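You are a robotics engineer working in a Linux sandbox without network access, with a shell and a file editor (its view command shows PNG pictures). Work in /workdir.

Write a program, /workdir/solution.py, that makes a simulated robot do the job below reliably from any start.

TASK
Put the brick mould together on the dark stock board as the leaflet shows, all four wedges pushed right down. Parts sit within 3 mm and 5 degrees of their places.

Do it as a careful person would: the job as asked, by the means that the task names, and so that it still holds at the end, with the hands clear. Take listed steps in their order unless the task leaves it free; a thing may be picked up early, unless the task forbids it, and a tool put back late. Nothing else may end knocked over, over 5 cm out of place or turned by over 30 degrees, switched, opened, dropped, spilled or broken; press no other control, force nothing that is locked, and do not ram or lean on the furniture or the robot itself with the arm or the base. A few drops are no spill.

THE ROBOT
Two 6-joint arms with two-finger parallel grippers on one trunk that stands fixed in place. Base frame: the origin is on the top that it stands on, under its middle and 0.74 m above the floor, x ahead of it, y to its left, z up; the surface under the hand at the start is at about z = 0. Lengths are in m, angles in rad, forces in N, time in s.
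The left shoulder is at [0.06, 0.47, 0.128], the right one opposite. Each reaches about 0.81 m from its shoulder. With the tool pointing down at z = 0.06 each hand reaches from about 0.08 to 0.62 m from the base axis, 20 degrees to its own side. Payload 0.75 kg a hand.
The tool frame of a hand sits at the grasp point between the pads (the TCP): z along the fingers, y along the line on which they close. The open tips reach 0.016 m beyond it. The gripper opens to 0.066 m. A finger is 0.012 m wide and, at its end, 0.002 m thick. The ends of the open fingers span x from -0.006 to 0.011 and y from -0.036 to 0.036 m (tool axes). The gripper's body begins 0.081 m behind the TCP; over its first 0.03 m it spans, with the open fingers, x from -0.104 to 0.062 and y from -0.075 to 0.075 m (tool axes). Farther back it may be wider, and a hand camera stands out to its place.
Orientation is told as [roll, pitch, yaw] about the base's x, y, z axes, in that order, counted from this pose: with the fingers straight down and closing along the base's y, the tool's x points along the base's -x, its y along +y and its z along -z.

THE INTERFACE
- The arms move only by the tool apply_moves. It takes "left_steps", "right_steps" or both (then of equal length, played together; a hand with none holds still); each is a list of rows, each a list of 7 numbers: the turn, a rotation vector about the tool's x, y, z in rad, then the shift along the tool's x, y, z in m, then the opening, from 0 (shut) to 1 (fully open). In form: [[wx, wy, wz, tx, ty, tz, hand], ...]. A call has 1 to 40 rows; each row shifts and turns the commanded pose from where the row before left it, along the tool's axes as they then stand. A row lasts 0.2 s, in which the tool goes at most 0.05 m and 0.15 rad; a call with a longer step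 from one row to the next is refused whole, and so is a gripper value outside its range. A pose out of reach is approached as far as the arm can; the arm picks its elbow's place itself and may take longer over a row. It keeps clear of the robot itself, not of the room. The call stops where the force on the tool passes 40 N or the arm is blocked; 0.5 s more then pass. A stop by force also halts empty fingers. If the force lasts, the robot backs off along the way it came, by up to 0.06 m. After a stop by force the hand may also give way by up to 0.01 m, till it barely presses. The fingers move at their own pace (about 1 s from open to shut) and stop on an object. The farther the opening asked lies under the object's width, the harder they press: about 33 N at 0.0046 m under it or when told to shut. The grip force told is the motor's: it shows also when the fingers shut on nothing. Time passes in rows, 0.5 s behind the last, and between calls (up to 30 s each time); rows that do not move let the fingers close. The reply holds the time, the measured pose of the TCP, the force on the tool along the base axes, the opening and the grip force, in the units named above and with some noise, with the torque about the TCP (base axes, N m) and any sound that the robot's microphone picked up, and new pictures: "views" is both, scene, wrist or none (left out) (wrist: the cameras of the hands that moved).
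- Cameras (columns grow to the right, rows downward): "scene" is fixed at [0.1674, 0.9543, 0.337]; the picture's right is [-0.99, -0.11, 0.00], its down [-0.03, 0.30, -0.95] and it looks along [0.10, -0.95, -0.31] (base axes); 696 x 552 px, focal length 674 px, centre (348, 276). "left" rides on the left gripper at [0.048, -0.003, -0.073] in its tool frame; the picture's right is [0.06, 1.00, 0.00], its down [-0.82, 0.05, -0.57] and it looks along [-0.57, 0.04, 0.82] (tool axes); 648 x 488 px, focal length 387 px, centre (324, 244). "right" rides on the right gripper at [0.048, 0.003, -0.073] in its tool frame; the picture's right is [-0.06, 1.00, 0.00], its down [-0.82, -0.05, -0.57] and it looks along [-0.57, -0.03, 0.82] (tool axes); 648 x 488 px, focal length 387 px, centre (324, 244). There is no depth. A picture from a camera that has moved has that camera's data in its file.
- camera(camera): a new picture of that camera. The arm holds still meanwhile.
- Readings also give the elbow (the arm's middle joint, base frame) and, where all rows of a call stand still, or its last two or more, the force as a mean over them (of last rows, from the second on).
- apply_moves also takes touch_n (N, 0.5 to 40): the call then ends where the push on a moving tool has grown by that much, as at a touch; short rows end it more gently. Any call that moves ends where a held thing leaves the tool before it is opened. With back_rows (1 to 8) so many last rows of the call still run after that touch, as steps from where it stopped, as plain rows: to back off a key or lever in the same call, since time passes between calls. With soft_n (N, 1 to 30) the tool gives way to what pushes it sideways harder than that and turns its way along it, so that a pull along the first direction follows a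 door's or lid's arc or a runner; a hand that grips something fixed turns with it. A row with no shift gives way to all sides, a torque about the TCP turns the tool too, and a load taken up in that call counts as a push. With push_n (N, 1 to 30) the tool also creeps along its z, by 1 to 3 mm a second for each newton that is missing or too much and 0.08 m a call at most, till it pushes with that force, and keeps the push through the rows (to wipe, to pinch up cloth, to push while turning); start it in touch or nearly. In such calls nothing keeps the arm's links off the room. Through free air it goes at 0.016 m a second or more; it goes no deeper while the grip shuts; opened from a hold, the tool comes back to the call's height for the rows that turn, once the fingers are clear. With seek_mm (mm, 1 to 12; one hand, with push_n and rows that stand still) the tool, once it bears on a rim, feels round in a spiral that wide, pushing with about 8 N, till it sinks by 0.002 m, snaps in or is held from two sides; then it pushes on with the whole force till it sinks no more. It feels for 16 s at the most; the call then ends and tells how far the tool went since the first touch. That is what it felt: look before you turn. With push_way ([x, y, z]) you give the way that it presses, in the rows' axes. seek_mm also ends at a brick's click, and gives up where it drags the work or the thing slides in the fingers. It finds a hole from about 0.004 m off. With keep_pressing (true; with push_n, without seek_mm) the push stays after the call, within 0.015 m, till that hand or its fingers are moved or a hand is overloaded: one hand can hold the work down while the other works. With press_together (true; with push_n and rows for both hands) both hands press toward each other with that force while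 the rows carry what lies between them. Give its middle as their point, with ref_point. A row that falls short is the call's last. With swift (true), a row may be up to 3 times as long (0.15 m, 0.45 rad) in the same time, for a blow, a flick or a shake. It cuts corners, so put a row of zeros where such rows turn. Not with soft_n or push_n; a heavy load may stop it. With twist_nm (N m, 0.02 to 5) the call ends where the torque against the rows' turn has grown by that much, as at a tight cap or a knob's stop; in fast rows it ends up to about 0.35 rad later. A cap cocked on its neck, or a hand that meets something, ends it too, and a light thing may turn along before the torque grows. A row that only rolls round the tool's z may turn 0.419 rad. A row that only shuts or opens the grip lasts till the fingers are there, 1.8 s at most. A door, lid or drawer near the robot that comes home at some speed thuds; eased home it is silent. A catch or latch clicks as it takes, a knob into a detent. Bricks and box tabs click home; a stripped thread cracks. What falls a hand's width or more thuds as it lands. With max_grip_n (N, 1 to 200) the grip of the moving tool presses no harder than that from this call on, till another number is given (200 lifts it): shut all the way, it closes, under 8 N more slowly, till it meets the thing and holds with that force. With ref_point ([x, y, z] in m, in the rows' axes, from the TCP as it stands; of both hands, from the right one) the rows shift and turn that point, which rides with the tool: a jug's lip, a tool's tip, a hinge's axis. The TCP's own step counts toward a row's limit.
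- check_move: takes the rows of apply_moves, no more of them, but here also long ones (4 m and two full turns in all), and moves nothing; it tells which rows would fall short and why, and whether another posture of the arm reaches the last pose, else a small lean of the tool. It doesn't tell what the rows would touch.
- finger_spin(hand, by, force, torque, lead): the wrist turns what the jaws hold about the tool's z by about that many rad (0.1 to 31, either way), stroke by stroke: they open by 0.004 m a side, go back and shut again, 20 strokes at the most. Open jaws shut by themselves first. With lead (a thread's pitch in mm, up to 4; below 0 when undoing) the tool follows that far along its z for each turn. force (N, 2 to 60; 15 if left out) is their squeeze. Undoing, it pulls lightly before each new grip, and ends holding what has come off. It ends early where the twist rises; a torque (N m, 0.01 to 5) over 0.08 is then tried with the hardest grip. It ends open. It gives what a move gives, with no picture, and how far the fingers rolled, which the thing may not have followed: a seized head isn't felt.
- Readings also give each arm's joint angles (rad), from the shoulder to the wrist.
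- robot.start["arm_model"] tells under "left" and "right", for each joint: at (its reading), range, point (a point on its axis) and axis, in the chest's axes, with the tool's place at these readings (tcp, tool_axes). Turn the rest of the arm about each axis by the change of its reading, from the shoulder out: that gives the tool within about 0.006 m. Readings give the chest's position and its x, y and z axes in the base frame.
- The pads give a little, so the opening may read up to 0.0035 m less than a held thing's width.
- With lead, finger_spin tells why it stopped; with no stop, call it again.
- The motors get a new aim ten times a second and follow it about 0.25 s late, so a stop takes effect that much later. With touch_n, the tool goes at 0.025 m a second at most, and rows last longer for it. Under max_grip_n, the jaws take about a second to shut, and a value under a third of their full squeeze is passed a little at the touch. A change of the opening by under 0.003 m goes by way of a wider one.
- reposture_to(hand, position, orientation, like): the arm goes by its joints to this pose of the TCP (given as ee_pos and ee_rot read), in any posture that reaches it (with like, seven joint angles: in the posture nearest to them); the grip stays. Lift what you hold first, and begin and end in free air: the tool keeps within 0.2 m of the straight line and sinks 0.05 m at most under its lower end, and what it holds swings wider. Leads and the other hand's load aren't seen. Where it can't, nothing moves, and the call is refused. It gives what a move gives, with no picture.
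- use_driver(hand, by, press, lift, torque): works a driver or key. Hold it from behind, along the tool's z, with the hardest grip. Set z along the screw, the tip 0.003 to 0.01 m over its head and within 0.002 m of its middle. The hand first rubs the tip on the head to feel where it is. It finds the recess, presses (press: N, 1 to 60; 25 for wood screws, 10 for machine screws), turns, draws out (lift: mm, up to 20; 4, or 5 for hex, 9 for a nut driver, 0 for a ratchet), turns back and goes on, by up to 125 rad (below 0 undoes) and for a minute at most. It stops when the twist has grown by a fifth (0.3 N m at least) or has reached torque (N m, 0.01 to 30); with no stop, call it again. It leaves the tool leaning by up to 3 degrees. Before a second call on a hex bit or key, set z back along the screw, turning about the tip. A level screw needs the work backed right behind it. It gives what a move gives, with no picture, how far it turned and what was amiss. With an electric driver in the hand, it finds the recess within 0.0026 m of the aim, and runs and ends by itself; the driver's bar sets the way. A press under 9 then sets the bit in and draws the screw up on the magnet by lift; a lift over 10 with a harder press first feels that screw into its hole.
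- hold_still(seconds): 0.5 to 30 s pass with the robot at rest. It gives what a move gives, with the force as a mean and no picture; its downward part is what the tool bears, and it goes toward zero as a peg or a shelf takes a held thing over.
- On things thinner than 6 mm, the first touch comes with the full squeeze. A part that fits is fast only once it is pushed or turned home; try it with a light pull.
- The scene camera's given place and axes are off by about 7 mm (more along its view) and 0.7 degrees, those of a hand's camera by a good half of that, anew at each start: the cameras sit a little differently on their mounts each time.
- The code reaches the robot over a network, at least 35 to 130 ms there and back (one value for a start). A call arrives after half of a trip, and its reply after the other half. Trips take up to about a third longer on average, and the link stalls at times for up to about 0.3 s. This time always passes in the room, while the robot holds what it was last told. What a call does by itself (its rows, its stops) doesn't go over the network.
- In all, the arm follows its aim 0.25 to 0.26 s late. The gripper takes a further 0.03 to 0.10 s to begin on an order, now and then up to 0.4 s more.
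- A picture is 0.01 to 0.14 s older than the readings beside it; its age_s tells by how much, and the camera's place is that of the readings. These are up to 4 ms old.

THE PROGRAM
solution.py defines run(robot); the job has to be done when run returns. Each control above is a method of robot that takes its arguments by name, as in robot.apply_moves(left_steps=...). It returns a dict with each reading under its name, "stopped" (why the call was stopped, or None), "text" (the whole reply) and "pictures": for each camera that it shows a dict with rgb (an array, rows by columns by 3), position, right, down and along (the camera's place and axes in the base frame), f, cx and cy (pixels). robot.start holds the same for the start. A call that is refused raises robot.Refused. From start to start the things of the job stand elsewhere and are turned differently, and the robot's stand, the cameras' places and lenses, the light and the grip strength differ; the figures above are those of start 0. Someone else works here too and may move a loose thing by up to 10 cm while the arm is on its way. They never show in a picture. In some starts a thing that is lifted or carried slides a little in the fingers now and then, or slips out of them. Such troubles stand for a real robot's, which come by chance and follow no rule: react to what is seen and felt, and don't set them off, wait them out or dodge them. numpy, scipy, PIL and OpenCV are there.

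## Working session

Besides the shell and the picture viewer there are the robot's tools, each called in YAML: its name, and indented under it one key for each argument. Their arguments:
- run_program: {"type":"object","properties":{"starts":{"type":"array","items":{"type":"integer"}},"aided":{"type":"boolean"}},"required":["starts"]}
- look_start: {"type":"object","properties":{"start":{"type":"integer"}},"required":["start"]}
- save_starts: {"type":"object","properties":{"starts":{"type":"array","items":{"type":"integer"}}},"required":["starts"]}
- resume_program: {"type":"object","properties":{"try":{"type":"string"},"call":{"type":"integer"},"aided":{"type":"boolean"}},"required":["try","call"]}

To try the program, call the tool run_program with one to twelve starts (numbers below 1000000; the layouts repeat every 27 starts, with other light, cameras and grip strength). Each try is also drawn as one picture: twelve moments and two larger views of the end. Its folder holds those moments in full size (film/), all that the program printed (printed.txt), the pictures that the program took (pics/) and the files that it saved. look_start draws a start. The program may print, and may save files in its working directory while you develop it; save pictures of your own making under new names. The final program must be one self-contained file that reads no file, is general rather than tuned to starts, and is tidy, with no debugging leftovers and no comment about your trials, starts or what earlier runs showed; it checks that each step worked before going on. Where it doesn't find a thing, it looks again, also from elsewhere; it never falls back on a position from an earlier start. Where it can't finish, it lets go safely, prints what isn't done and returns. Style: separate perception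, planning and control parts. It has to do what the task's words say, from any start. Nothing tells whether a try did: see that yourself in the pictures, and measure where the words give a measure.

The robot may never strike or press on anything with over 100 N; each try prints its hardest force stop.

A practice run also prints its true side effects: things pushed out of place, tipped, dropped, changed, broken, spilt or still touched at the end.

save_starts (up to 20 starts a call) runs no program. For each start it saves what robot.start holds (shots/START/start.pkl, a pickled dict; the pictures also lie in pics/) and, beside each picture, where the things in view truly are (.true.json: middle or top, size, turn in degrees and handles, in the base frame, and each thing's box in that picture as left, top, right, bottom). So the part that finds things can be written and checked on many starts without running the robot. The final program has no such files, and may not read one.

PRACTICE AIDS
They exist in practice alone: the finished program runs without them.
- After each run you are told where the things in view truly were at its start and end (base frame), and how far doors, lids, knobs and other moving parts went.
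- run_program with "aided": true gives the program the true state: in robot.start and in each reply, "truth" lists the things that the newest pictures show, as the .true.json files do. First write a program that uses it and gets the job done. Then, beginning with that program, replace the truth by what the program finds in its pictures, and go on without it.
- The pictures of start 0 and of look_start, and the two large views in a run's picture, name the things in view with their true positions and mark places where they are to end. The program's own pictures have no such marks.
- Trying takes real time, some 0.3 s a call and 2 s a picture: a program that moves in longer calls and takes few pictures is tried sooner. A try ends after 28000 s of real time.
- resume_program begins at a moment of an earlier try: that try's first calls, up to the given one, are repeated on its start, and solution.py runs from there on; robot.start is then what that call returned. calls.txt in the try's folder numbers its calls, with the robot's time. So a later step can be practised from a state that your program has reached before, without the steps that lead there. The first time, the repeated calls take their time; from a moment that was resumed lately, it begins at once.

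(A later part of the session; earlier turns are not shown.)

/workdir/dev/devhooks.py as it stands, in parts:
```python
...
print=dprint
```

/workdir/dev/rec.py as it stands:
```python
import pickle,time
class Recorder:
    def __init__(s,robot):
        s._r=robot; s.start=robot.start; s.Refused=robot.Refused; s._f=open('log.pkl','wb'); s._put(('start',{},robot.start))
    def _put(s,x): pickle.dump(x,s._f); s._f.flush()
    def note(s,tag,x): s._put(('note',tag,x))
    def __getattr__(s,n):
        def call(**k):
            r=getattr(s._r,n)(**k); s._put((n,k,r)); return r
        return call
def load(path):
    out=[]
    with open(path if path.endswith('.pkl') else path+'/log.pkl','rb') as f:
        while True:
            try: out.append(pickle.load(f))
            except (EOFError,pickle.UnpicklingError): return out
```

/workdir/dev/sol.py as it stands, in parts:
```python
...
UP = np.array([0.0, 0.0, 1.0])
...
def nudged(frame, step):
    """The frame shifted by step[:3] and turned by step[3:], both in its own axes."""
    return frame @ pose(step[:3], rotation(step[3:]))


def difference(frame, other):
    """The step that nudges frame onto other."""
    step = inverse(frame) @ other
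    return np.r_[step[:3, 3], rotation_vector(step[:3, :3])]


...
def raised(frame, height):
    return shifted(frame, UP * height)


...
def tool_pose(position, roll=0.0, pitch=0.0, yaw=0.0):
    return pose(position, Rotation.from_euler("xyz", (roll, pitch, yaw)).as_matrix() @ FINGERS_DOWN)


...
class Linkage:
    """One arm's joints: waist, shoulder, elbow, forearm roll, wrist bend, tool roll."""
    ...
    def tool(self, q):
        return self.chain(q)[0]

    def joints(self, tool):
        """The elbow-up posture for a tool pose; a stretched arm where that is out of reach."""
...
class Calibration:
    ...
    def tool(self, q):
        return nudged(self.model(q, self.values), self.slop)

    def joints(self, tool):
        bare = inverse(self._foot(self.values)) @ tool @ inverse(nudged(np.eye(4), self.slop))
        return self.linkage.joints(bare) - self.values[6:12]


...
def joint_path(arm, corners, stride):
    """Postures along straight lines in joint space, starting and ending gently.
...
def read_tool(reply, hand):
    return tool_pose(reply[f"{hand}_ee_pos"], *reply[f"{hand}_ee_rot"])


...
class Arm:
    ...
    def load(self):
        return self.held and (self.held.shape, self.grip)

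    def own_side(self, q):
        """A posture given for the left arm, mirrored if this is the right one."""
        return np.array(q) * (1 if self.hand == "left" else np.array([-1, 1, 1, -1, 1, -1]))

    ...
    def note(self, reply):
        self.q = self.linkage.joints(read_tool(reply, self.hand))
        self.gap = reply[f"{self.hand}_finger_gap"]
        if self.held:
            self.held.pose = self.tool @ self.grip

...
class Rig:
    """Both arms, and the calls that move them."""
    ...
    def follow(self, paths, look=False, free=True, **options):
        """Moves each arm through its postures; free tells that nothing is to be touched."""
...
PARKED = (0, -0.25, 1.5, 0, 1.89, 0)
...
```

```bash
cd /workdir && cat > tools/lagshow.py <<'E'
import sys; sys.path.insert(0,'/workdir/dev')
from sol import *
from rec import load
np.set_printoptions(precision=1,suppress=True,linewidth=200,formatter={'float':lambda x:f'{x:6.1f}'})
L=[x for x in load(sys.argv[1]) if x[0]!='note']; st=L[0][2]; h=sys.argv[2]; a,b=int(sys.argv[3]),int(sys.argv[4])
link=Linkage(st['arm_model'][h],np.array(st['chest position'])); aim=read_tool(st,h); q=link.joints(aim); c=q.copy()
for i,(n,k,r) in enumerate(L[1:],1):
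    rows=k.get(h+'_steps')
    if rows:
        for row in rows: aim=nudged(aim,np.r_[row[3:6],row[:3]])
    c2=link.joints(aim); q2=link.joints(read_tool(r,h))
    if rows and a<=i<=b:
        upper,fore=np.sin(q2[1]),np.sin(q2[1]+q2[2]); sag=np.array([0,0.018*upper+0.0125*fore,0.008*fore,0,0,0])
        print(f'{i:3d} {len(rows):2d} dc',(np.clip(c2-c,-.999,.999))*1e3,'dq',np.clip(q2-q,-.999,.999)*1e3,'lag',(c2-q2+sag)*1e3, np.array(r[h+'_ft_force']))
    if r['stopped'] or k.get('push_n'): aim=read_tool(r,h)
    c=link.joints(aim); q=q2
E
python3 tools/lagshow.py runs/014_start1 left 51 95
```

```text
 51 28 dc [-417.2  651.5 -882.0   21.8  236.5  999.0] dq [-418.9  622.3 -889.7   28.2  247.1  999.0] lag [  -1.3   26.0    2.4   -1.2   -6.5    4.5] [  -9.5   11.4   -7.6]
 52  1 dc [   0.0    0.0    0.0    0.0    0.0    0.0] dq [   0.3    0.1   -0.8   -1.3   -0.8    0.2] lag [  -1.6   25.9    3.3    0.2   -5.7    4.3] [  -9.0   11.2   -8.3]
 53  4 dc [   7.5  -32.0  133.8  -12.3 -117.9    4.3] dq [   2.1    0.6  124.0   -9.6 -118.9    6.4] lag [   3.8   -6.7   13.1   -2.5   -4.7    2.2] [   7.8  -10.4   -1.2]
 54  1 dc [   0.0    0.0    0.0    0.0    0.0    0.0] dq [   0.1   -0.3    1.2    0.0   -0.9    0.1] lag [   3.7   -6.3   11.9   -2.5   -3.8    2.1] [   8.4  -10.3   -1.1]
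 55  3 dc [   2.7   -0.1    9.8   -2.0  -10.2   -5.8] dq [   0.9   -0.6   10.5    1.3   -8.3   -2.3] lag [   5.5   -5.8   11.2   -5.8   -5.7   -1.5] [   6.5   -8.0   -1.7]
 56  3 dc [  -0.2   30.6    0.3    0.7   -4.4   -0.0] dq [   1.8   -0.0    0.7   -0.5   -4.2    0.8] lag [   3.5   24.8   10.8   -4.6   -5.8   -2.3] [  -2.2    3.2   -3.0]
 57  3 dc [  -5.0    0.1   15.6   -0.1  -16.4   -1.3] dq [  -0.1    0.2   14.3   -0.4  -19.5    0.7] lag [  -1.4   24.7   12.1   -4.3   -2.7   -4.2] [   2.3   -2.6    0.2]
 58  3 dc [   0.6    2.6    7.5   -2.8   -5.4   -0.1] dq [  -2.5    6.9    4.3    0.1   -0.5   -2.6] lag [   1.8   20.4   15.3   -7.2   -7.5   -1.7] [  -7.8   10.8   -6.1]
 59  3 dc [   6.4  -33.9  -61.1   -2.2   58.1    7.0] dq [   2.2    2.8  -56.7    0.4   58.8    0.0] lag [   6.0  -16.2   10.8   -9.7   -8.2    5.3] [  -3.1    2.8   -7.7]
 60  3 dc [   0.5   -7.4   45.6   -2.5  -39.0    1.7] dq [   3.5   -1.6   36.7   -9.7  -38.6    4.4] lag [   2.9  -22.1   19.7   -2.6   -8.7    2.5] [  10.1  -13.0   -2.1]
 61  3 dc [  -6.2   -5.6    7.1    6.3   -6.6   -6.8] dq [  -0.9   -6.0   18.6    5.1  -14.4   -1.3] lag [  -2.4  -21.7    8.2   -1.4   -0.9   -3.0] [   8.6   -9.8   -2.6]
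 62  3 dc [  -0.8   31.4  -22.9   -0.3   11.3   -1.0] dq [  -1.8    0.6  -14.1   -0.0   13.5   -1.7] lag [  -1.4    9.1   -0.6   -1.7   -3.0   -2.3] [  -6.1    7.5   -7.4]
 63  3 dc [   4.5    4.6   21.2    0.0  -18.9    0.5] dq [  -0.8   -0.1   12.2    1.0  -17.0   -1.0] lag [   3.9   13.8    8.4   -2.6   -4.9   -0.8] [   2.5   -4.1   -0.9]
 64  8 dc [   0.4    8.1   55.1    0.2  -64.1    5.2] dq [   3.1   -4.2   45.2   -3.6  -52.6    3.9] lag [   1.3   26.0   18.3    1.1  -16.5    0.5] [   4.1   -4.7   12.8]
 65  3 dc [  -4.1  -12.5  -97.2    0.5  102.9   -3.8] dq [  -5.2   -1.3  -76.0    4.1   80.4   -4.7] lag [   2.4   14.8   -2.9   -2.4    6.0    1.4] [  -6.6    8.8   -7.0]
 66  1 dc [   0.0    0.0    0.0    0.0    0.0    0.0] dq [  -0.2   -0.5   -2.5    1.3    4.5   -0.2] lag [   2.6   15.3   -0.4   -3.8    1.6    1.6] [  -7.4    8.7   -7.1]
 67  3 dc [  -2.5    6.8   -2.5   11.8    8.9   -4.0] dq [  -0.0   -0.0   -7.9    9.0   11.9    1.0] lag [   0.1   22.1    5.0   -0.9   -1.5   -3.4] [  -6.6    7.3   -5.5]
 68  3 dc [  -1.4    6.6   27.6    1.2  -19.6   -3.7] dq [  -0.7    1.4   19.6    1.3  -19.5   -0.2] lag [  -0.6   27.3   13.0   -1.0   -1.6   -6.9] [   0.9   -1.3   -0.1]
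 69  3 dc [  -0.9    6.4    6.3    0.2   -6.3   -3.6] dq [  -0.9    5.7    8.0   -2.0   -3.9   -1.1] lag [  -0.6   28.0   11.2    1.2   -4.0   -9.5] [   1.5   -2.8    0.0]
 70  3 dc [   5.0    4.9    2.2   -0.4   -6.8    6.6] dq [  -0.0    7.7    0.6    1.8   -4.4   -7.2] lag [   4.4   25.4   12.8   -1.0   -6.3    4.3] [  -2.2    1.2   -1.7]
 71  3 dc [  -0.3  -33.8  -60.2    0.8   56.2    3.0] dq [   3.6   -2.1  -43.5    3.3   49.3    4.7] lag [   0.5   -6.3   -3.8   -3.6    0.6    2.6] [  -2.1    3.7   -7.6]
 72  3 dc [  -6.9   -3.6   36.0   -3.4  -32.7   -0.5] dq [  -5.9    0.6   10.2    2.2  -22.1    2.7] lag [  -0.5  -10.6   22.0   -9.1  -10.0   -0.6] [   7.6   -9.3   -1.0]
 73  3 dc [   5.7   -3.9   19.6   -4.1  -14.1   -7.8] dq [   1.8    0.2   29.5  -10.4  -21.8   -3.6] lag [   3.4  -14.7   12.0   -2.7   -2.3   -4.8] [   9.7  -11.7   -1.6]
 74  3 dc [   0.3   -3.3    2.4    5.3   -3.9    0.1] dq [   1.8   -0.5    7.7    1.2   -4.2   -0.4] lag [   1.9  -17.5    6.7    1.3   -1.9   -4.4] [   2.9   -2.2   -6.2]
 75  3 dc [  -5.2   -2.0    3.1    3.3   -8.1    0.1] dq [  -2.3   -0.7   -0.1    4.5   -3.1   -2.4] lag [  -1.1  -18.8    9.9    0.2   -6.9   -1.9] [   4.8   -5.1   -4.1]
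 76  3 dc [   4.7   -5.8  -63.5   -0.3   58.3    8.1] dq [   1.4   -2.6  -54.9    0.6   48.8    9.7] lag [   2.2  -22.0    1.4   -0.7    2.6   -3.5] [  -0.9    0.0   -8.3]
 77  3 dc [  -0.4   -1.5   42.6   -1.8  -31.1  -10.2] dq [   0.9   -0.5   29.6   -0.4  -23.3   -6.7] lag [   0.9  -23.0   14.5   -2.2   -5.3   -7.0] [  10.4  -13.2   -1.5]
 78  3 dc [  -5.5   28.0    5.4    0.1   -7.0   -2.0] dq [  -4.6   -0.7    3.7    2.3   -6.2   -4.7] lag [  -0.1    5.7   16.2   -4.4   -6.1   -4.3] [   1.5   -1.5   -2.2]
 79  3 dc [   5.0  -27.6   17.9    0.5  -16.9    5.7] dq [   0.6    0.5   14.1   -0.8  -12.6    0.3] lag [   4.3  -22.4   19.9   -3.0  -10.5    1.2] [  10.1  -13.1   -1.3]
 80  8 dc [   1.1   36.7   55.9   -0.1  -66.3   -0.0] dq [   3.4   -0.7   49.7   -2.8  -58.5    5.3] lag [   2.0   15.0   26.1   -0.3  -18.2   -4.1] [   2.8   -2.6    1.8]
 81  3 dc [  -2.9  -38.6  -97.0   -1.1  101.8    4.6] dq [   0.8   -1.3  -70.1   -0.7   80.0   -0.5] lag [  -1.6  -22.2   -0.6   -0.8    3.6    0.9] [   0.4    1.0   -8.2]
 82  1 dc [   0.0    0.0    0.0    0.0    0.0    0.0] dq [  -0.1   -0.4   -1.6   -0.0    2.0   -0.1] lag [  -1.5  -21.8    1.0   -0.8    1.6    1.0] [   0.7    0.2   -7.4]
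 83  3 dc [  -5.2   38.4  -14.8   10.1   14.9   -9.5] dq [  -8.0   -2.2   -5.5   13.8   11.7   -5.8] lag [   1.3   18.7   -8.3   -4.6    4.8   -2.7] [  -6.7    9.7   -6.9]
 84  3 dc [   6.0   12.8    0.8   -3.8  -11.8    5.8] dq [   2.0    1.2   -4.1   -0.8   -5.7    1.9] lag [   5.4   30.4   -3.3   -7.5   -1.3    1.1] [  -5.8    6.6   -4.8]
 85  3 dc [   0.5   12.2   23.7   -2.2  -10.1   -5.8] dq [   1.1   14.6    7.1   -6.6   -9.2   -5.4] lag [   4.8   28.3   13.3   -3.1   -2.2    0.7] [   0.8   -1.3    0.2]
 86  3 dc [  -0.3    1.5   12.7    4.1  -10.2    8.2] dq [   1.6    5.2   10.5   -0.2   -9.1   12.2] lag [   2.9   24.6   15.4    1.2   -3.4   -3.2] [   2.8   -3.4   -0.7]
 87  3 dc [  -5.7  -32.0  -63.8    3.3   61.4  -10.1] dq [  -1.6    0.5  -58.4    5.6   64.9   -8.7] lag [  -1.1   -7.9   10.0   -1.1   -6.9   -4.5] [  -4.7    5.0   -7.8]
 88  3 dc [  -0.3   -4.6   45.7   -2.2  -41.2    5.9] dq [  -1.7   -1.5   31.7    0.7  -40.2    1.2] lag [   0.3  -11.1   23.9   -4.1   -7.9    0.2] [   7.9   -9.1   -1.6]
 89  3 dc [  -0.2   -4.5   14.2    0.4   -9.8   -0.2] dq [  -0.8    1.5   15.9    0.8   -8.8   -1.3] lag [   0.9  -17.1   22.3   -4.4   -8.9    1.4] [   8.0  -10.7   -1.7]
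 90  3 dc [   5.9   -3.6    5.7   -2.9   -7.8    0.8] dq [   2.5   -1.2    7.8   -0.4  -10.2    1.3] lag [   4.2  -19.5   20.2   -6.9   -6.5    0.9] [   8.2  -13.0   -1.2]
 91  3 dc [  -5.8   28.7  -13.9    0.4   -0.0   -6.9] dq [  -2.0   -0.5    0.5   -0.6   -2.1   -1.0] lag [   0.4    9.7    5.8   -5.9   -4.4   -4.9] [  -0.1   -1.2   -3.9]
 92  7 dc [   0.2    7.2   64.0    0.0  -59.6   -1.2] dq [  -2.1    0.6   49.4    1.8  -54.1   -1.0] lag [   2.7   16.3   20.3   -7.7   -9.9   -5.1] [   4.3   -4.5    0.7]
 93  3 dc [  -2.3   -6.9   -2.3    1.7    5.1    0.3] dq [   0.4    1.5   -2.3   -0.2    3.6    0.5] lag [  -0.0    7.9   20.4   -5.8   -8.4   -5.3] [  -0.1    1.4   -4.5]
 94  3 dc [   0.0    0.0    0.0    0.0    0.0    0.0] dq [  -1.2   -2.9    4.5   -0.0   -1.5   -1.3] lag [   1.2   10.8   15.9   -5.8   -6.9   -4.0] [   2.7   -2.3    0.0]
 95  8 dc [  -0.4    0.4 -246.8    0.0  242.1   11.1] dq [  -1.5  -14.1 -238.7    0.7  236.5    7.6] lag [   2.3   25.1    7.8   -6.5   -1.2   -0.6] [  -7.6   10.7   -5.1]
```

```bash
cd /workdir && cat > solution.py <<'E'
import sys; sys.path.insert(0,'/workdir/dev')
from sol import *
import pickle
def run(robot):
    rig=Rig(robot); arm=rig.arms[0]; rng=np.random.default_rng(1); out=[]
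    rig.follow({a:joint_path(a,[a.q,a.own_side(PARKED)],0.04) for a in rig.arms})
    def send(cs):
        rows=[]
        for c in cs:
            step=difference(arm.aim,arm.linkage.tool(c)).round(5); arm.aim=nudged(arm.aim,step); rows.append([*step[3:].tolist(),*step[:3].tolist(),1.0])
        r=robot.apply_moves(left_steps=rows); arm.note(r); return r
    A=np.array([6,30,16,12,12,12])*1e-3
    for P in ((0.39,0.07,0.16),(0.27,0.25,0.16)):
        q0=arm.linkage.joints(tool_pose(P,yaw=-1.2))
        rig.follow({arm:joint_path(arm,[arm.q,q0],0.03)})
        for mode in ('plain','slow','d1','d2','d3','d2b'):
            for k in range(14):
                c=arm.linkage.joints(nudged(arm.linkage.tool(q0),rng.normal(size=6)*[.003,.003,.004,.004,.004,.004])); c0=arm.linkage.joints(arm.aim)
                if mode=='plain': cs=list(np.linspace(c0,c,4)[1:])
                elif mode=='slow': cs=list(np.linspace(c0,c,13)[1:])+[c]*4
                else:
                    hold,n,s={'d1':(1,24,1.5),'d2':(2,16,1),'d3':(3,12,1),'d2b':(2,16,1.6)}[mode]
                    sg=np.array([1,1,-1,1,1,1])
                    cs=[c]+[c+sg*A*s*(-1)**j*(1-j/n) for j in range(n) for _ in range(hold)]+[c]
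                r=send(cs); lag=c-arm.q; r=send([c]*3); out.append((P,mode,c,lag,c-arm.q,np.array(r['left_joint angles'])))
    pickle.dump(out,open('dither.pkl','wb'))
E
```

```text
(no output)
```

run_program:
  starts: [1]
  aided: true

```text
start 1: the program ran to its end; ended at 1156 s after 339 calls; force stops 0; side effects: none; picture: runs/015_start1/film.png
truly, at the start (base frame, m): frog block middle [0.145, 0.086, 0.01], turned 84.0 degrees; mould side middle [0.37, 0.307, 0.041], turned 1.0 degrees; mould end middle [0.198, 0.353, 0.041], turned -89.0 degrees; steel yoke middle [0.09, 0.235, 0.022], turned 89.0 degrees; wedge middle [0.28, 0.403, 0.031], turned 56.0 degrees; wedge middle [0.351, 0.378, 0.031], turned 23.0 degrees; mould side middle [0.281, -0.171, 0.041], turned -179.0 degrees; mould end middle [0.25, -0.24, 0.041], turned -115.0 degrees; steel yoke middle [0.263, -0.361, 0.022], turned -71.0 degrees; wedge middle [0.492, -0.285, 0.031], turned -143.0 degrees; wedge middle [0.497, -0.237, 0.031], turned -168.0 degrees; wedge holder middle [0.41, 0.395, 0.024], turned -90.0 degrees; wedge holder middle [0.41, -0.255, 0.024], turned -90.0 degrees; leaflet middle [0.622, 0.012, 0.133], turned -86.0 degrees
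truly, at the end (base frame, m): frog block middle [0.145, 0.086, 0.01], turned 84.0 degrees; mould side middle [0.37, 0.307, 0.041], turned 1.0 degrees; mould end middle [0.198, 0.353, 0.041], turned -89.0 degrees; steel yoke middle [0.09, 0.235, 0.022], turned 89.0 degrees; wedge middle [0.28, 0.403, 0.031], turned 56.0 degrees; wedge middle [0.351, 0.378, 0.031], turned 23.0 degrees; mould side middle [0.281, -0.171, 0.041], turned -179.0 degrees; mould end middle [0.25, -0.24, 0.041], turned -115.0 degrees; steel yoke middle [0.263, -0.361, 0.022], turned -71.0 degrees; wedge middle [0.492, -0.285, 0.031], turned -143.0 degrees; wedge holder middle [0.41, 0.395, 0.024], turned -90.0 degrees; wedge holder middle [0.41, -0.255, 0.024], turned -90.0 degrees; leaflet middle [0.622, 0.012, 0.133], turned -86.0 degrees
```

```bash
cd /workdir && cat > /tmp/a.py <<'E'
import pickle,numpy as np
np.set_printoptions(linewidth=200,formatter={'float':lambda x:f'{x:6.1f}'})
o=pickle.load(open('runs/015_start1/dither.pkl','rb'))
for i in range(0,len(o),14):
    g=o[i:i+14]; a=np.array([x[3] for x in g])[1:]*1e3; b=np.array([x[4] for x in g])[1:]*1e3
    print(g[0][0],f'{g[0][1]:6s}','mean',b.mean(0),'sd',b.std(0),'creep',(a-b).std(0))
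for k in (1,3):
  for x in o[k*14:k*14+14]: print(x[1],(x[2]-o[0][2])*1e3,x[4]*1e3)
E
python3 /tmp/a.py
```

```text
(0.39, 0.07, 0.16) plain  mean [   1.5   -8.1    0.2   -5.6   -0.3   -0.9] sd [   2.3   14.4    8.2    2.9    4.4    3.0] creep [   0.3    0.9    2.8    0.2    2.6    0.7]
(0.39, 0.07, 0.16) slow   mean [   2.7  -10.0    1.6   -5.0   -1.6    0.8] sd [   1.7   12.3    8.3    2.2    4.4    3.6] creep [   0.1    0.7    1.8    0.3    1.6    0.5]
(0.39, 0.07, 0.16) d1     mean [   3.0  -15.7    2.2   -6.4   -2.0    1.3] sd [   1.5    3.9    5.2    0.9    3.3    1.7] creep [   0.2    0.7    1.7    0.6    1.3    0.6]
(0.39, 0.07, 0.16) d2     mean [   3.3  -14.7    2.7   -7.4   -1.0   -1.8] sd [   1.6    5.3    6.9    1.6    5.4    3.1] creep [   0.2    0.5    1.5    0.3    1.0    0.1]
(0.39, 0.07, 0.16) d3     mean [   1.8  -13.9    0.9   -7.9    2.1   -2.8] sd [   1.1    2.9    5.6    1.7    5.0    2.7] creep [   0.4    0.8    2.1    0.9    1.3    0.4]
(0.39, 0.07, 0.16) d2b    mean [   0.1  -19.8    6.0   -6.9   -0.1   -4.2] sd [   0.9    3.6    4.8    1.2    3.3    1.6] creep [   0.2    0.9    1.7    0.4    1.8    0.3]
(0.27, 0.25, 0.16) plain  mean [  -2.2   -9.2   -4.3   -4.4   11.8   -4.8] sd [   2.4    9.0    6.7    1.8    4.0    3.2] creep [   0.7    0.7    1.4    0.8    1.6    1.2]
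(0.27, 0.25, 0.16) slow   mean [  -5.6   -7.1    3.2   -3.9    6.1   -9.7] sd [   3.7    8.8    7.5    2.8    4.8    4.8] creep [   0.3    0.5    1.1    0.3    0.8    0.3]
(0.27, 0.25, 0.16) d1     mean [ -10.0   -9.9    6.1   -2.4    4.1  -14.2] sd [   2.5    2.8    2.4    1.5    3.1    3.4] creep [   0.3    0.4    0.7    0.4    0.8    0.7]
(0.27, 0.25, 0.16) d2     mean [  -9.0  -14.1    5.9   -3.8    9.7  -11.6] sd [   1.7    2.7    2.6    1.0    2.4    2.0] creep [   0.3    0.4    0.7    0.3    0.6    0.6]
(0.27, 0.25, 0.16) d3     mean [ -11.2  -15.0    4.9   -3.5   11.5  -11.5] sd [   2.1    2.6    2.2    1.1    1.9    2.3] creep [   0.3    0.4    0.6    0.6    0.7    0.5]
(0.27, 0.25, 0.16) d2b    mean [ -13.0  -16.0    4.7   -3.5   12.6  -12.7] sd [   1.7    2.2    1.5    1.5    1.7    3.4] creep [   0.4    0.2    0.4    0.7    0.4    0.5]
slow [   2.3   -7.2   -0.5   -5.5    7.6    2.1] [   4.4  -16.3   11.9   -6.4   -8.5    4.8]
slow [  -0.7   -7.8    7.7   -3.8    1.9  -11.7] [   1.1  -15.8   15.1   -4.6  -10.1   -4.2]
slow [  -2.1    1.7  -26.5   -8.2   20.9   -0.9] [   2.4   -5.7    5.6   -8.4   -5.1    6.1]
slow [   1.6    0.5   11.0   -8.7  -16.1   -6.7] [   6.6   -6.9    5.5   -9.8   -1.2    4.1]
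slow [   0.1  -25.1   29.6   -6.9   -6.8    1.4] [   4.1  -31.5    9.2   -7.4    1.8    5.2]
slow [  -1.5   -3.2   -8.4   -9.2    6.5   -1.1] [   1.2   -8.5   -6.2   -2.1    1.6    2.7]
slow [  -8.8  -15.3  -11.0   -5.3   34.9  -14.8] [   1.0  -21.1   -5.2   -4.0   -0.5   -4.1]
slow [  -2.4   19.9  -50.3   -4.6   26.7   -2.3] [   5.0    9.3   -9.0   -4.5   -4.5    5.8]
slow [  -3.1    4.7  -14.9   -3.3    6.2   -8.8] [   3.8   -6.6    3.1   -2.6   -2.3   -1.2]
slow [  -6.8   -2.7  -14.4  -11.7   16.9   -9.6] [   1.9  -13.3   -0.7   -4.6    2.6    0.4]
slow [  -3.7   -7.7    5.8   -7.4    1.7  -10.5] [   2.3  -18.0   14.1   -5.6   -7.8   -1.6]
slow [  -5.7  -16.2    9.4   -3.2    2.4   -1.1] [   1.0  -25.3    4.8   -2.4   -4.5    1.4]
slow [  -4.5   25.1  -76.7   -5.0   53.2   -7.4] [   1.5   12.1  -12.9   -4.3    3.9   -3.9]
slow [  -2.7   17.3  -25.1   -6.1   14.3   -3.9] [   2.7    1.5   -2.0   -4.5    5.0   -0.7]
d2 [  -6.7  -11.7   24.9   -5.4  -18.8   -8.5] [   3.9  -14.2   -9.1   -6.5    7.1   -1.9]
d2 [  -1.5  -12.5    5.7  -10.7   -0.9   -8.0] [   2.9  -18.3    2.0   -6.4   -1.7   -2.6]
d2 [ -10.7   -3.9    2.7   -4.8    2.8  -16.4] [   4.6  -15.4    3.9   -8.6    0.1    1.4]
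d2 [   2.7   15.9  -64.9  -18.8   48.5   -3.6] [   2.4  -16.1  -11.1   -6.4    9.5   -2.2]
d2 [  -0.9   -6.3  -17.2   -7.4   25.8   -5.0] [   2.1   -4.0   -2.5   -8.3    2.3    0.6]
d2 [  -0.1    8.6  -31.5   -7.5   22.4   -5.0] [   2.7  -17.0    2.7   -7.7    2.9   -1.6]
d2 [  -5.2   22.1  -54.5   -9.7   32.5   -4.5] [   3.1  -12.8    9.0   -5.2   -5.5   -3.2]
d2 [  -1.0    7.7  -28.2   -6.4   26.4   -4.4] [   5.1  -25.5   15.4   -8.5   -7.0   -0.8]
d2 [  -5.8    7.7  -24.2   -3.3   14.4   -8.9] [   2.5  -17.1    1.8   -8.5   -3.4   -5.2]
d2 [   1.4  -20.6   35.4  -10.1  -16.5    4.8] [   0.3  -11.3    9.0   -3.8   -9.3   -7.1]
d2 [  -7.9   -0.1   -9.1   -7.4    2.0  -10.2] [   2.6  -11.7   -2.3   -7.6    5.3   -2.0]
d2 [   1.3   26.5  -51.6   -4.8   19.1   -2.3] [   4.9  -18.0   10.3   -7.9   -8.3   -3.3]
d2 [  -9.0   -3.1  -11.4   -6.0   10.5   -7.3] [   7.0   -6.8    3.0  -10.1   -0.5    6.0]
d2 [  -2.9  -15.9   29.3   -0.2  -14.5   -4.9] [   2.4  -16.9   -6.4   -6.5    2.9   -3.9]
```

```bash
cd /workdir && cat > /tmp/a.py <<'E'
import pickle,numpy as np,sys
sys.path.insert(0,'/workdir/dev'); from sol import *
from rec import load
st=load('runs/014_start1')[0][2]; link=Linkage(st['arm_model']['left'],np.array(st['chest position']))
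np.set_printoptions(linewidth=200,formatter={'float':lambda x:f'{x:6.1f}'})
o=pickle.load(open('runs/015_start1/dither.pkl','rb'))
def err(x):
    a,b=link.tool(x[2]),link.tool(x[2]-x[4]); d=difference(a,b); u=np.array([np.cos(x[2][0]),np.sin(x[2][0]),0]); B=np.array([u,np.cross(UP,u),UP])
    return np.r_[B@a[:3,:3]@d[:3],B@a[:3,:3]@d[3:]]*1e3
for i in range(0,len(o),14):
    g=o[i:i+14]; b=np.array([err(x) for x in g])[1:]
    print(g[0][0],f'{g[0][1]:6s}','mean',b.mean(0),'sd',b.std(0),'sd diff/1.41',np.diff(b,axis=0).std(0)/1.414)
print(o[0][2],o[0][5],o[-1][2])
for k in (3,9):
  for x in o[k*14:k*14+14]: print(x[1],err(x),(x[2]-x[5][[0,1,3,4,5,6]]*[1,1,1,1,1,1])*1e3)
E
python3 /tmp/a.py
```

```text
(0.39, 0.07, 0.16) plain  mean [   0.2    0.3   -4.1    5.6    8.2   -2.0] sd [   1.1    1.2    6.4    2.9   12.8    2.3] sd diff/1.41 [   1.1    1.2    4.7    2.6    9.5    1.9]
(0.39, 0.07, 0.16) slow   mean [   0.3   -0.4   -4.7    5.0   10.0   -1.6] sd [   1.4    0.7    5.1    2.2    9.4    3.0] sd diff/1.41 [   1.4    0.7    5.5    1.8    9.4    3.7]
(0.39, 0.07, 0.16) d1     mean [   0.4   -0.3   -7.5    6.4   15.6   -1.3] sd [   0.6    0.7    2.7    0.9    5.3    1.5] sd diff/1.41 [   0.5    0.7    2.5    0.8    4.6    1.2]
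(0.39, 0.07, 0.16) d2     mean [   0.7   -0.2   -6.8    7.3   12.9   -4.6] sd [   0.6    0.7    2.8    1.6    5.2    2.2] sd diff/1.41 [   0.7    0.6    3.5    1.9    6.1    2.4]
(0.39, 0.07, 0.16) d3     mean [   1.0    0.6   -7.0    7.9   10.9   -4.2] sd [   0.6    0.6    2.1    1.7    4.3    2.8] sd diff/1.41 [   0.6    0.6    2.4    1.7    4.4    3.3]
(0.39, 0.07, 0.16) d2b    mean [   1.6    1.3   -8.5    6.9   13.9   -4.0] sd [   0.5    0.5    1.5    1.2    3.0    1.6] sd diff/1.41 [   0.6    0.5    1.6    1.5    2.9    1.6]
(0.27, 0.25, 0.16) plain  mean [   1.4    1.5   -4.1    4.3    1.8   -3.7] sd [   1.8    0.7    2.6    1.7    6.7    2.7] sd diff/1.41 [   1.9    0.8    3.0    1.7    7.1    2.5]
(0.27, 0.25, 0.16) slow   mean [   2.3    2.5   -1.2    3.8   -2.2   -5.1] sd [   1.3    0.9    2.8    2.8    8.6    2.2] sd diff/1.41 [   1.3    0.8    2.9    3.0    6.9    2.7]
(0.27, 0.25, 0.16) d1     mean [   2.8    3.5   -1.3    2.4   -0.3   -4.8] sd [   0.5    0.6    0.9    1.4    3.2    1.5] sd diff/1.41 [   0.6    0.6    1.1    1.7    3.9    1.8]
(0.27, 0.25, 0.16) d2     mean [   4.0    3.5   -2.6    3.7   -1.4   -3.6] sd [   0.7    0.5    0.8    1.0    1.6    1.3] sd diff/1.41 [   0.8    0.6    0.7    1.2    2.0    1.5]
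(0.27, 0.25, 0.16) d3     mean [   4.1    4.1   -3.2    3.4   -1.4   -1.2] sd [   0.5    0.6    0.7    1.1    2.3    1.5] sd diff/1.41 [   0.5    0.3    0.9    1.1    2.7    1.7]
(0.27, 0.25, 0.16) d2b    mean [   4.3    4.7   -3.5    3.4   -1.3   -0.5] sd [   0.6    0.5    0.4    1.5    1.8    1.9] sd diff/1.41 [   0.5    0.5    0.4    1.3    1.5    1.7]
[  -0.9    0.8    0.7    0.0    1.6    0.3] [   0.9    0.6    0.0    0.9   -0.0    1.6   -0.3] [  -0.8    0.0    1.7    0.0    1.4    0.4]
d2 [   0.0   -0.7  -10.1    6.5   16.2   -5.7] [-1774.7  178.8 -199.0    9.7    2.9  633.6]
d2 [   0.6   -0.2   -8.9    6.4   17.9   -5.1] [-1762.5  174.0 -189.2   -1.6   -5.1  635.1]
d2 [   1.2   -0.6   -6.8    8.6   11.3   -2.7] [-1782.7  177.6 -185.1   11.3   -4.5  614.7]
d2 [   0.6    0.0  -11.7    6.4   17.7   -3.9] [-1753.2  178.4 -203.7  -19.7    6.2  643.5]
d2 [   0.2    0.6   -2.8    8.2    4.2   -0.8] [-1759.9  189.1 -193.1    5.7   -2.4  638.2]
d2 [   1.6    0.1   -8.0    7.7   11.3   -3.7] [-1759.1  176.1 -187.4    5.6   -2.8  640.1]
d2 [   0.9   -0.6   -4.0    5.2    9.3   -5.9] [-1770.1  182.5 -182.4   -1.6   -6.8  642.7]
d2 [   2.1   -1.0   -8.6    8.5   17.0   -5.3] [-1764.0  170.2 -177.1    8.7   -8.9  640.8]
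d2 [   0.2    0.4   -8.3    8.5   18.7   -7.2] [-1770.8  177.2 -189.1   12.8   -5.9  636.2]
d2 [   0.1    0.6   -3.1    3.8   11.6   -7.3] [-1754.6  183.9 -185.5   -4.0   -9.7  666.0]
d2 [   1.0    0.2   -6.8    7.6    8.7   -4.1] [-1773.9  183.4 -193.0    5.7    2.7  631.9]
d2 [   0.7   -1.0   -6.3    7.9   15.9   -7.5] [-1757.7  175.9 -183.4   11.3   -9.2  647.9]
d2 [   0.7   -1.6   -2.6   10.0    4.2   -0.3] [-1781.0  185.4 -187.3   10.1   -5.8  628.8]
d2 [  -0.2    0.0  -10.6    6.5   20.5   -6.1] [-1765.9  175.6 -196.6   19.9   -0.7  642.2]
d2 [   2.4    3.7   -1.9    3.9   -0.2   -6.7] [-1629.9  187.2 -191.8    1.4    6.4  771.7]
d2 [   3.0    3.5   -0.8    4.3   -2.7   -3.4] [-1618.7  187.0 -190.1   -0.6    4.6  798.6]
d2 [   5.0    3.6   -3.0    3.9   -0.4   -3.0] [-1642.4  176.7 -185.0   -4.8    8.4  749.9]
d2 [   3.2    2.6   -3.6    3.3   -0.1   -4.6] [-1654.0  181.2 -193.7   20.1    9.9  729.4]
d2 [   4.5    3.8   -2.4    3.6   -4.1   -0.7] [-1577.3  182.1 -188.3   -3.9   12.5  817.9]
d2 [   3.7    4.2   -3.0    3.9   -1.8   -5.1] [-1588.9  180.8 -190.7  -11.0    9.5  816.0]
d2 [   4.8    3.5   -1.7    2.0   -1.1   -5.1] [-1583.1  179.4 -182.0    3.7    3.8  806.5]
d2 [   3.1    4.2   -2.0    4.4   -1.4   -4.1] [-1594.1  184.3 -191.9   -1.8    8.4  798.7]
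d2 [   3.7    2.7   -2.6    4.3   -2.0   -4.1] [-1603.8  181.9 -189.0   13.9    9.1  810.9]
d2 [   3.7    4.1   -2.8    3.0   -1.1   -2.8] [-1613.5  181.9 -189.9    0.8    7.9  787.0]
d2 [   3.8    3.4   -2.3    2.2   -0.4   -1.6] [-1615.7  181.5 -187.7    3.6    7.1  789.6]
d2 [   3.9    3.0   -3.1    5.2   -2.9   -4.7] [-1622.4  180.7 -189.8    5.6   11.1  788.7]
d2 [   4.0    3.3   -3.7    3.0    2.4   -3.9] [-1613.6  177.4 -187.8   15.6    7.5  796.1]
d2 [   5.2    3.7   -3.0    5.4   -3.1   -3.7] [-1638.1  178.5 -186.6   12.2   11.3  762.4]
```

```bash
cd /workdir && cat > solution.py <<'E'
import sys; sys.path.insert(0,'/workdir/dev')
from sol import *
import pickle
def run(robot):
    rig=Rig(robot); arm=rig.arms[0]; rng=np.random.default_rng(1); out=[]
    rig.follow({a:joint_path(a,[a.q,a.own_side(PARKED)],0.04) for a in rig.arms})
    def send(cs):
        rows=[]
        for c in cs:
            step=difference(arm.aim,arm.linkage.tool(c)).round(4); arm.aim=nudged(arm.aim,step); rows.append([*step[3:].tolist(),*step[:3].tolist(),1.0])
        r=robot.apply_moves(left_steps=rows); arm.note(r); return read_tool(r,'left')
    sg=np.array([1,1,-1,1,1,1])
    for P in ((0.39,0.07,0.16),(0.27,0.25,0.16)):
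        q0=arm.linkage.joints(tool_pose(P,yaw=-1.2))
        F=np.array([2.5,3+0.8*(18*np.sin(q0[1])+12.5*np.sin(q0[1]+q0[2])),8,2.5,3,3.5])*1e-3
        rig.follow({arm:joint_path(arm,[arm.q,q0],0.03)})
        for k in range(9):
          for mode,(hold,n,s),(dh,ds) in (('lead',(1,20,4),(0,1)),('p4x1.5',(1,20,2.5),(1,1.5)),('p4x2.5',(1,10,3),(1,2.5)),('p8x1.2',(2,10,2),(2,1.2)),('p8x2',(2,14,3),(2,2))):
                T=nudged(arm.linkage.tool(q0),rng.normal(size=6)*[.002,.002,.003,.004,.004,.004]); c=arm.linkage.joints(T)
                send([arm.linkage.joints(nudged(T,rng.normal(size=6)*[.003,.003,.005,.006,.006,.006]))]*2)
                a=send([c]+[c+sg*F*s*(-1)**j*(1-j/n) for j in range(n) for _ in range(hold)]+[c])
                path=[arm.linkage.joints(raised(T,-h)) for h in np.linspace(0,.006,9)[1:]]
                if dh==0: cs=[p+F*np.clip((path[-1]-c)/1e-3,-1,1) for p in path]
                else: cs=[p+sg*F*ds*(-1)**(j//dh) for j,p in enumerate(path)]+[path[-1]+sg*F*ds*.5,path[-1]]
                b=send(cs); out.append((P,mode,(hold,n,s),T,a,b,c))
    pickle.dump(out,open('dither.pkl','wb'))
E
```

```text
(no output)
```

run_program:
  starts: [1,28]
  aided: true

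```text
start 1: the program crashed; ended at 9 s after 4 calls; force stops 0; side effects: none; picture: runs/016_start1/film.png
truly, at the start (base frame, m): frog block middle [0.145, 0.086, 0.01], turned 84.0 degrees; mould side middle [0.37, 0.307, 0.041], turned 1.0 degrees; mould end middle [0.198, 0.353, 0.041], turned -89.0 degrees; steel yoke middle [0.09, 0.235, 0.022], turned 89.0 degrees; wedge middle [0.28, 0.403, 0.031], turned 56.0 degrees; wedge middle [0.351, 0.378, 0.031], turned 23.0 degrees; mould side middle [0.281, -0.171, 0.041], turned -179.0 degrees; mould end middle [0.25, -0.24, 0.041], turned -115.0 degrees; steel yoke middle [0.263, -0.361, 0.022], turned -71.0 degrees; wedge middle [0.492, -0.285, 0.031], turned -143.0 degrees; wedge middle [0.497, -0.237, 0.031], turned -168.0 degrees; wedge holder middle [0.41, 0.395, 0.024], turned -90.0 degrees; wedge holder middle [0.41, -0.255, 0.024], turned -90.0 degrees; leaflet middle [0.622, 0.012, 0.133], turned -86.0 degrees
truly, at the end (base frame, m): frog block middle [0.145, 0.086, 0.01], turned 84.0 degrees; mould side middle [0.37, 0.307, 0.041], turned 1.0 degrees; mould end middle [0.198, 0.353, 0.041], turned -89.0 degrees; steel yoke middle [0.09, 0.235, 0.022], turned 89.0 degrees; wedge middle [0.28, 0.403, 0.031], turned 56.0 degrees; wedge middle [0.351, 0.378, 0.031], turned 23.0 degrees; mould side middle [0.281, -0.171, 0.041], turned -179.0 degrees; mould end middle [0.25, -0.24, 0.041], turned -115.0 degrees; steel yoke middle [0.263, -0.361, 0.022], turned -71.0 degrees; wedge middle [0.492, -0.285, 0.031], turned -143.0 degrees; leaflet middle [0.622, 0.012, 0.133], turned -86.0 degrees; wedge holder middle [0.41, 0.395, 0.024], turned -90.0 degrees; wedge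 holder middle [0.41, -0.255, 0.024], turned -90.0 degrees
Traceback (most recent call last):
  File "solution.py", line 21, in run
    a=send([c]+[c+sg*F*s*(-1)**j*(1-j/n) for j in range(n) for _ in range(hold)]+[c])
  File "solution.py", line 11, in send
    r=robot.apply_moves(left_steps=rows); arm.note(r); return read_tool(r,'left')
Refused: row 3 steps farther than a row can; nothing moved

start 28: the program crashed; ended at 9 s after 4 calls; force stops 0; side effects: none; picture: runs/016_start28/film.png
truly, at the start (base frame, m): frog block middle [0.145, 0.086, 0.01], turned 84.0 degrees; mould side middle [0.37, 0.307, 0.041], turned 1.0 degrees; mould end middle [0.198, 0.353, 0.041], turned -89.0 degrees; steel yoke middle [0.09, 0.235, 0.022], turned 89.0 degrees; wedge middle [0.28, 0.403, 0.031], turned 56.0 degrees; wedge middle [0.351, 0.378, 0.031], turned 23.0 degrees; mould side middle [0.281, -0.171, 0.041], turned -179.0 degrees; mould end middle [0.25, -0.24, 0.041], turned -115.0 degrees; steel yoke middle [0.263, -0.361, 0.022], turned -71.0 degrees; wedge middle [0.492, -0.285, 0.031], turned -143.0 degrees; wedge middle [0.497, -0.237, 0.031], turned -168.0 degrees; wedge holder middle [0.41, -0.255, 0.024], turned -90.0 degrees; wedge holder middle [0.41, 0.395, 0.024], turned -90.0 degrees; leaflet middle [0.622, 0.012, 0.133], turned -86.0 degrees
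truly, at the end (base frame, m): frog block middle [0.145, 0.086, 0.01], turned 84.0 degrees; mould side middle [0.37, 0.307, 0.041], turned 1.0 degrees; mould end middle [0.198, 0.353, 0.041], turned -89.0 degrees; steel yoke middle [0.09, 0.235, 0.022], turned 89.0 degrees; wedge middle [0.351, 0.378, 0.031], turned 23.0 degrees; mould side middle [0.281, -0.171, 0.041], turned -179.0 degrees; mould end middle [0.25, -0.24, 0.041], turned -115.0 degrees; steel yoke middle [0.263, -0.361, 0.022], turned -71.0 degrees; wedge middle [0.492, -0.285, 0.031], turned -143.0 degrees; wedge middle [0.497, -0.237, 0.031], turned -168.0 degrees; leaflet middle [0.622, 0.012, 0.133], turned -86.0 degrees; wedge holder middle [0.41, 0.395, 0.024], turned -90.0 degrees; wedge holder middle [0.41, -0.255, 0.024], turned -90.0 degrees
Traceback (most recent call last):
  File "solution.py", line 21, in run
    a=send([c]+[c+sg*F*s*(-1)**j*(1-j/n) for j in range(n) for _ in range(hold)]+[c])
  File "solution.py", line 11, in send
    r=robot.apply_moves(left_steps=rows); arm.note(r); return read_tool(r,'left')
Refused: row 3 steps farther than a row can; nothing moved
```

```bash
cd /workdir && cat > /tmp/a.py <<'E'
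import pickle,numpy as np,sys,glob
sys.path.insert(0,'/workdir/dev'); from sol import *
np.set_printoptions(linewidth=200,formatter={'float':lambda x:f'{x:5.1f}'})
def err(a,b,c):
    d=difference(a,b); u=np.array([np.cos(c[0]),np.sin(c[0]),0]); B=np.array([u,np.cross(UP,u),UP])
    return np.r_[B@a[:3,:3]@d[:3],B@a[:3,:3]@d[3:]]*1e3
for f in sorted(glob.glob('runs/016*/dither.pkl')):
  o=pickle.load(open(f,'rb'))
  for half in (o[:45],o[45:]):
    e=np.array([err(x[3],x[4],x[6]) for x in half]); t=np.arange(45); e-=np.polynomial.polynomial.polyval(t,np.polynomial.polynomial.polyfit(t,e,2)).T
    for m in range(5):
        g=half[m::5]; d=np.array([err(raised(x[4],-.006),x[5],x[6]) for x in g])
        print(f'{str(g[0][2]):13s} rms',np.sqrt((e[m::5]**2).mean(0)),f'{g[0][1]:7s} mean',d.mean(0),'sd',d.std(0))
    print()
E
python3 /tmp/a.py
```

```text
(no output)
```

```bash
cd /workdir && sed -i "s/(('lead',(1,20,4),(0,1)),('p4x1.5',(1,20,2.5),(1,1.5)),('p4x2.5',(1,10,3),(1,2.5)),('p8x1.2',(2,10,2),(2,1.2)),('p8x2',(2,14,3),(2,2)))/(('lead',(1,20,2),(0,1)),('p4x1.2',(1,12,1.5),(1,1.2)),('p4x1.8',(1,10,2),(1,1.8)),('p8x1',(2,10,1.5),(2,1)),('p8x1.5',(2,14,2),(2,1.5)))/" solution.py && sed -i 's/016/017/' /tmp/a.py
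```

```text
(no output)
```

run_program:
  starts: [28]
  aided: true

```text
start 28: the program ran to its end; ended at 735 s after 273 calls; force stops 0; side effects: none; picture: runs/017_start28/film.png
truly, at the start (base frame, m): frog block middle [0.145, 0.086, 0.01], turned 84.0 degrees; mould side middle [0.37, 0.307, 0.041], turned 1.0 degrees; mould end middle [0.198, 0.353, 0.041], turned -89.0 degrees; steel yoke middle [0.09, 0.235, 0.022], turned 89.0 degrees; wedge middle [0.28, 0.403, 0.031], turned 56.0 degrees; wedge middle [0.351, 0.378, 0.031], turned 23.0 degrees; mould side middle [0.281, -0.171, 0.041], turned -179.0 degrees; mould end middle [0.25, -0.24, 0.041], turned -115.0 degrees; steel yoke middle [0.263, -0.361, 0.022], turned -71.0 degrees; wedge middle [0.492, -0.285, 0.031], turned -143.0 degrees; wedge middle [0.497, -0.237, 0.031], turned -168.0 degrees; wedge holder middle [0.41, -0.255, 0.024], turned -90.0 degrees; wedge holder middle [0.41, 0.395, 0.024], turned -90.0 degrees; leaflet middle [0.622, 0.012, 0.133], turned -86.0 degrees
truly, at the end (base frame, m): frog block middle [0.145, 0.086, 0.01], turned 84.0 degrees; mould side middle [0.37, 0.307, 0.041], turned 1.0 degrees; mould end middle [0.198, 0.353, 0.041], turned -89.0 degrees; steel yoke middle [0.09, 0.235, 0.022], turned 89.0 degrees; wedge middle [0.28, 0.403, 0.031], turned 56.0 degrees; wedge middle [0.351, 0.378, 0.031], turned 23.0 degrees; mould side middle [0.281, -0.171, 0.041], turned -179.0 degrees; mould end middle [0.25, -0.24, 0.041], turned -115.0 degrees; steel yoke middle [0.263, -0.361, 0.022], turned -71.0 degrees; wedge middle [0.492, -0.285, 0.031], turned -143.0 degrees; wedge middle [0.497, -0.237, 0.031], turned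 -168.0 degrees; wedge holder middle [0.41, 0.395, 0.024], turned -90.0 degrees; wedge holder middle [0.41, -0.255, 0.024], turned -90.0 degrees; leaflet middle [0.622, 0.012, 0.133], turned -86.0 degrees
```

```bash
cd /workdir && python3 /tmp/a.py
```

```text
(1, 20, 2)    rms [  0.6   0.9   3.3   1.2   6.6   2.2] lead    mean [ -0.4   0.0   2.6  -0.6  -2.9   0.1] sd [  0.4   0.5   2.9   1.8   5.2   0.3]
(1, 12, 1.5)  rms [  0.7   0.5   4.7   1.5   8.9   1.8] p4x1.2  mean [ -0.5   0.2   0.5  -0.2   0.9   0.2] sd [  1.1   1.2   4.4   1.4   6.6   1.0]
(1, 10, 2)    rms [  0.7   0.7   3.1   0.8   5.5   2.2] p4x1.8  mean [  0.3   0.3   2.1   0.5  -2.9  -0.5] sd [  1.5   1.6   4.3   1.5   8.0   1.4]
(2, 10, 1.5)  rms [  0.8   0.6   3.2   1.7   4.8   2.1] p8x1    mean [ -0.8   0.1  -1.3  -1.0   2.1   0.6] sd [  1.0   1.0   2.9   0.9   4.5   2.2]
(2, 14, 2)    rms [  0.5   0.9   3.3   2.0   5.2   2.0] p8x1.5  mean [ -0.5  -0.5   3.3   0.5  -4.4   0.2] sd [  0.8   1.5   4.3   2.5   6.7   1.0]

(1, 20, 2)    rms [  0.6   0.5   0.9   1.2   3.3   1.5] lead    mean [ -0.7   0.0   0.6  -0.3   0.2  -0.3] sd [  0.8   0.4   0.8   1.0   2.0   0.7]
(1, 12, 1.5)  rms [  0.7   0.4   1.8   1.7   6.3   2.3] p4x1.2  mean [  0.6   0.2   2.8   0.2  -7.4  -0.1] sd [  0.9   0.7   1.3   1.9   3.7   1.6]
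(1, 10, 2)    rms [  0.6   0.7   0.6   1.0   2.0   2.4] p4x1.8  mean [ -0.4   0.5   1.7   0.2  -2.6  -1.1] sd [  1.1   1.1   0.8   2.4   2.9   2.9]
(2, 10, 1.5)  rms [  0.5   0.4   0.9   0.9   2.2   1.3] p8x1    mean [ -0.2  -0.3   1.9  -1.0  -4.8   1.1] sd [  0.7   0.7   0.8   1.3   2.9   1.6]
(2, 14, 2)    rms [  0.5   0.4   0.7   1.3   2.5   2.0] p8x1.5  mean [ -0.1  -0.1  -0.0  -0.6  -0.6  -0.7] sd [  0.8   0.8   0.9   1.9   3.0   2.1]
```

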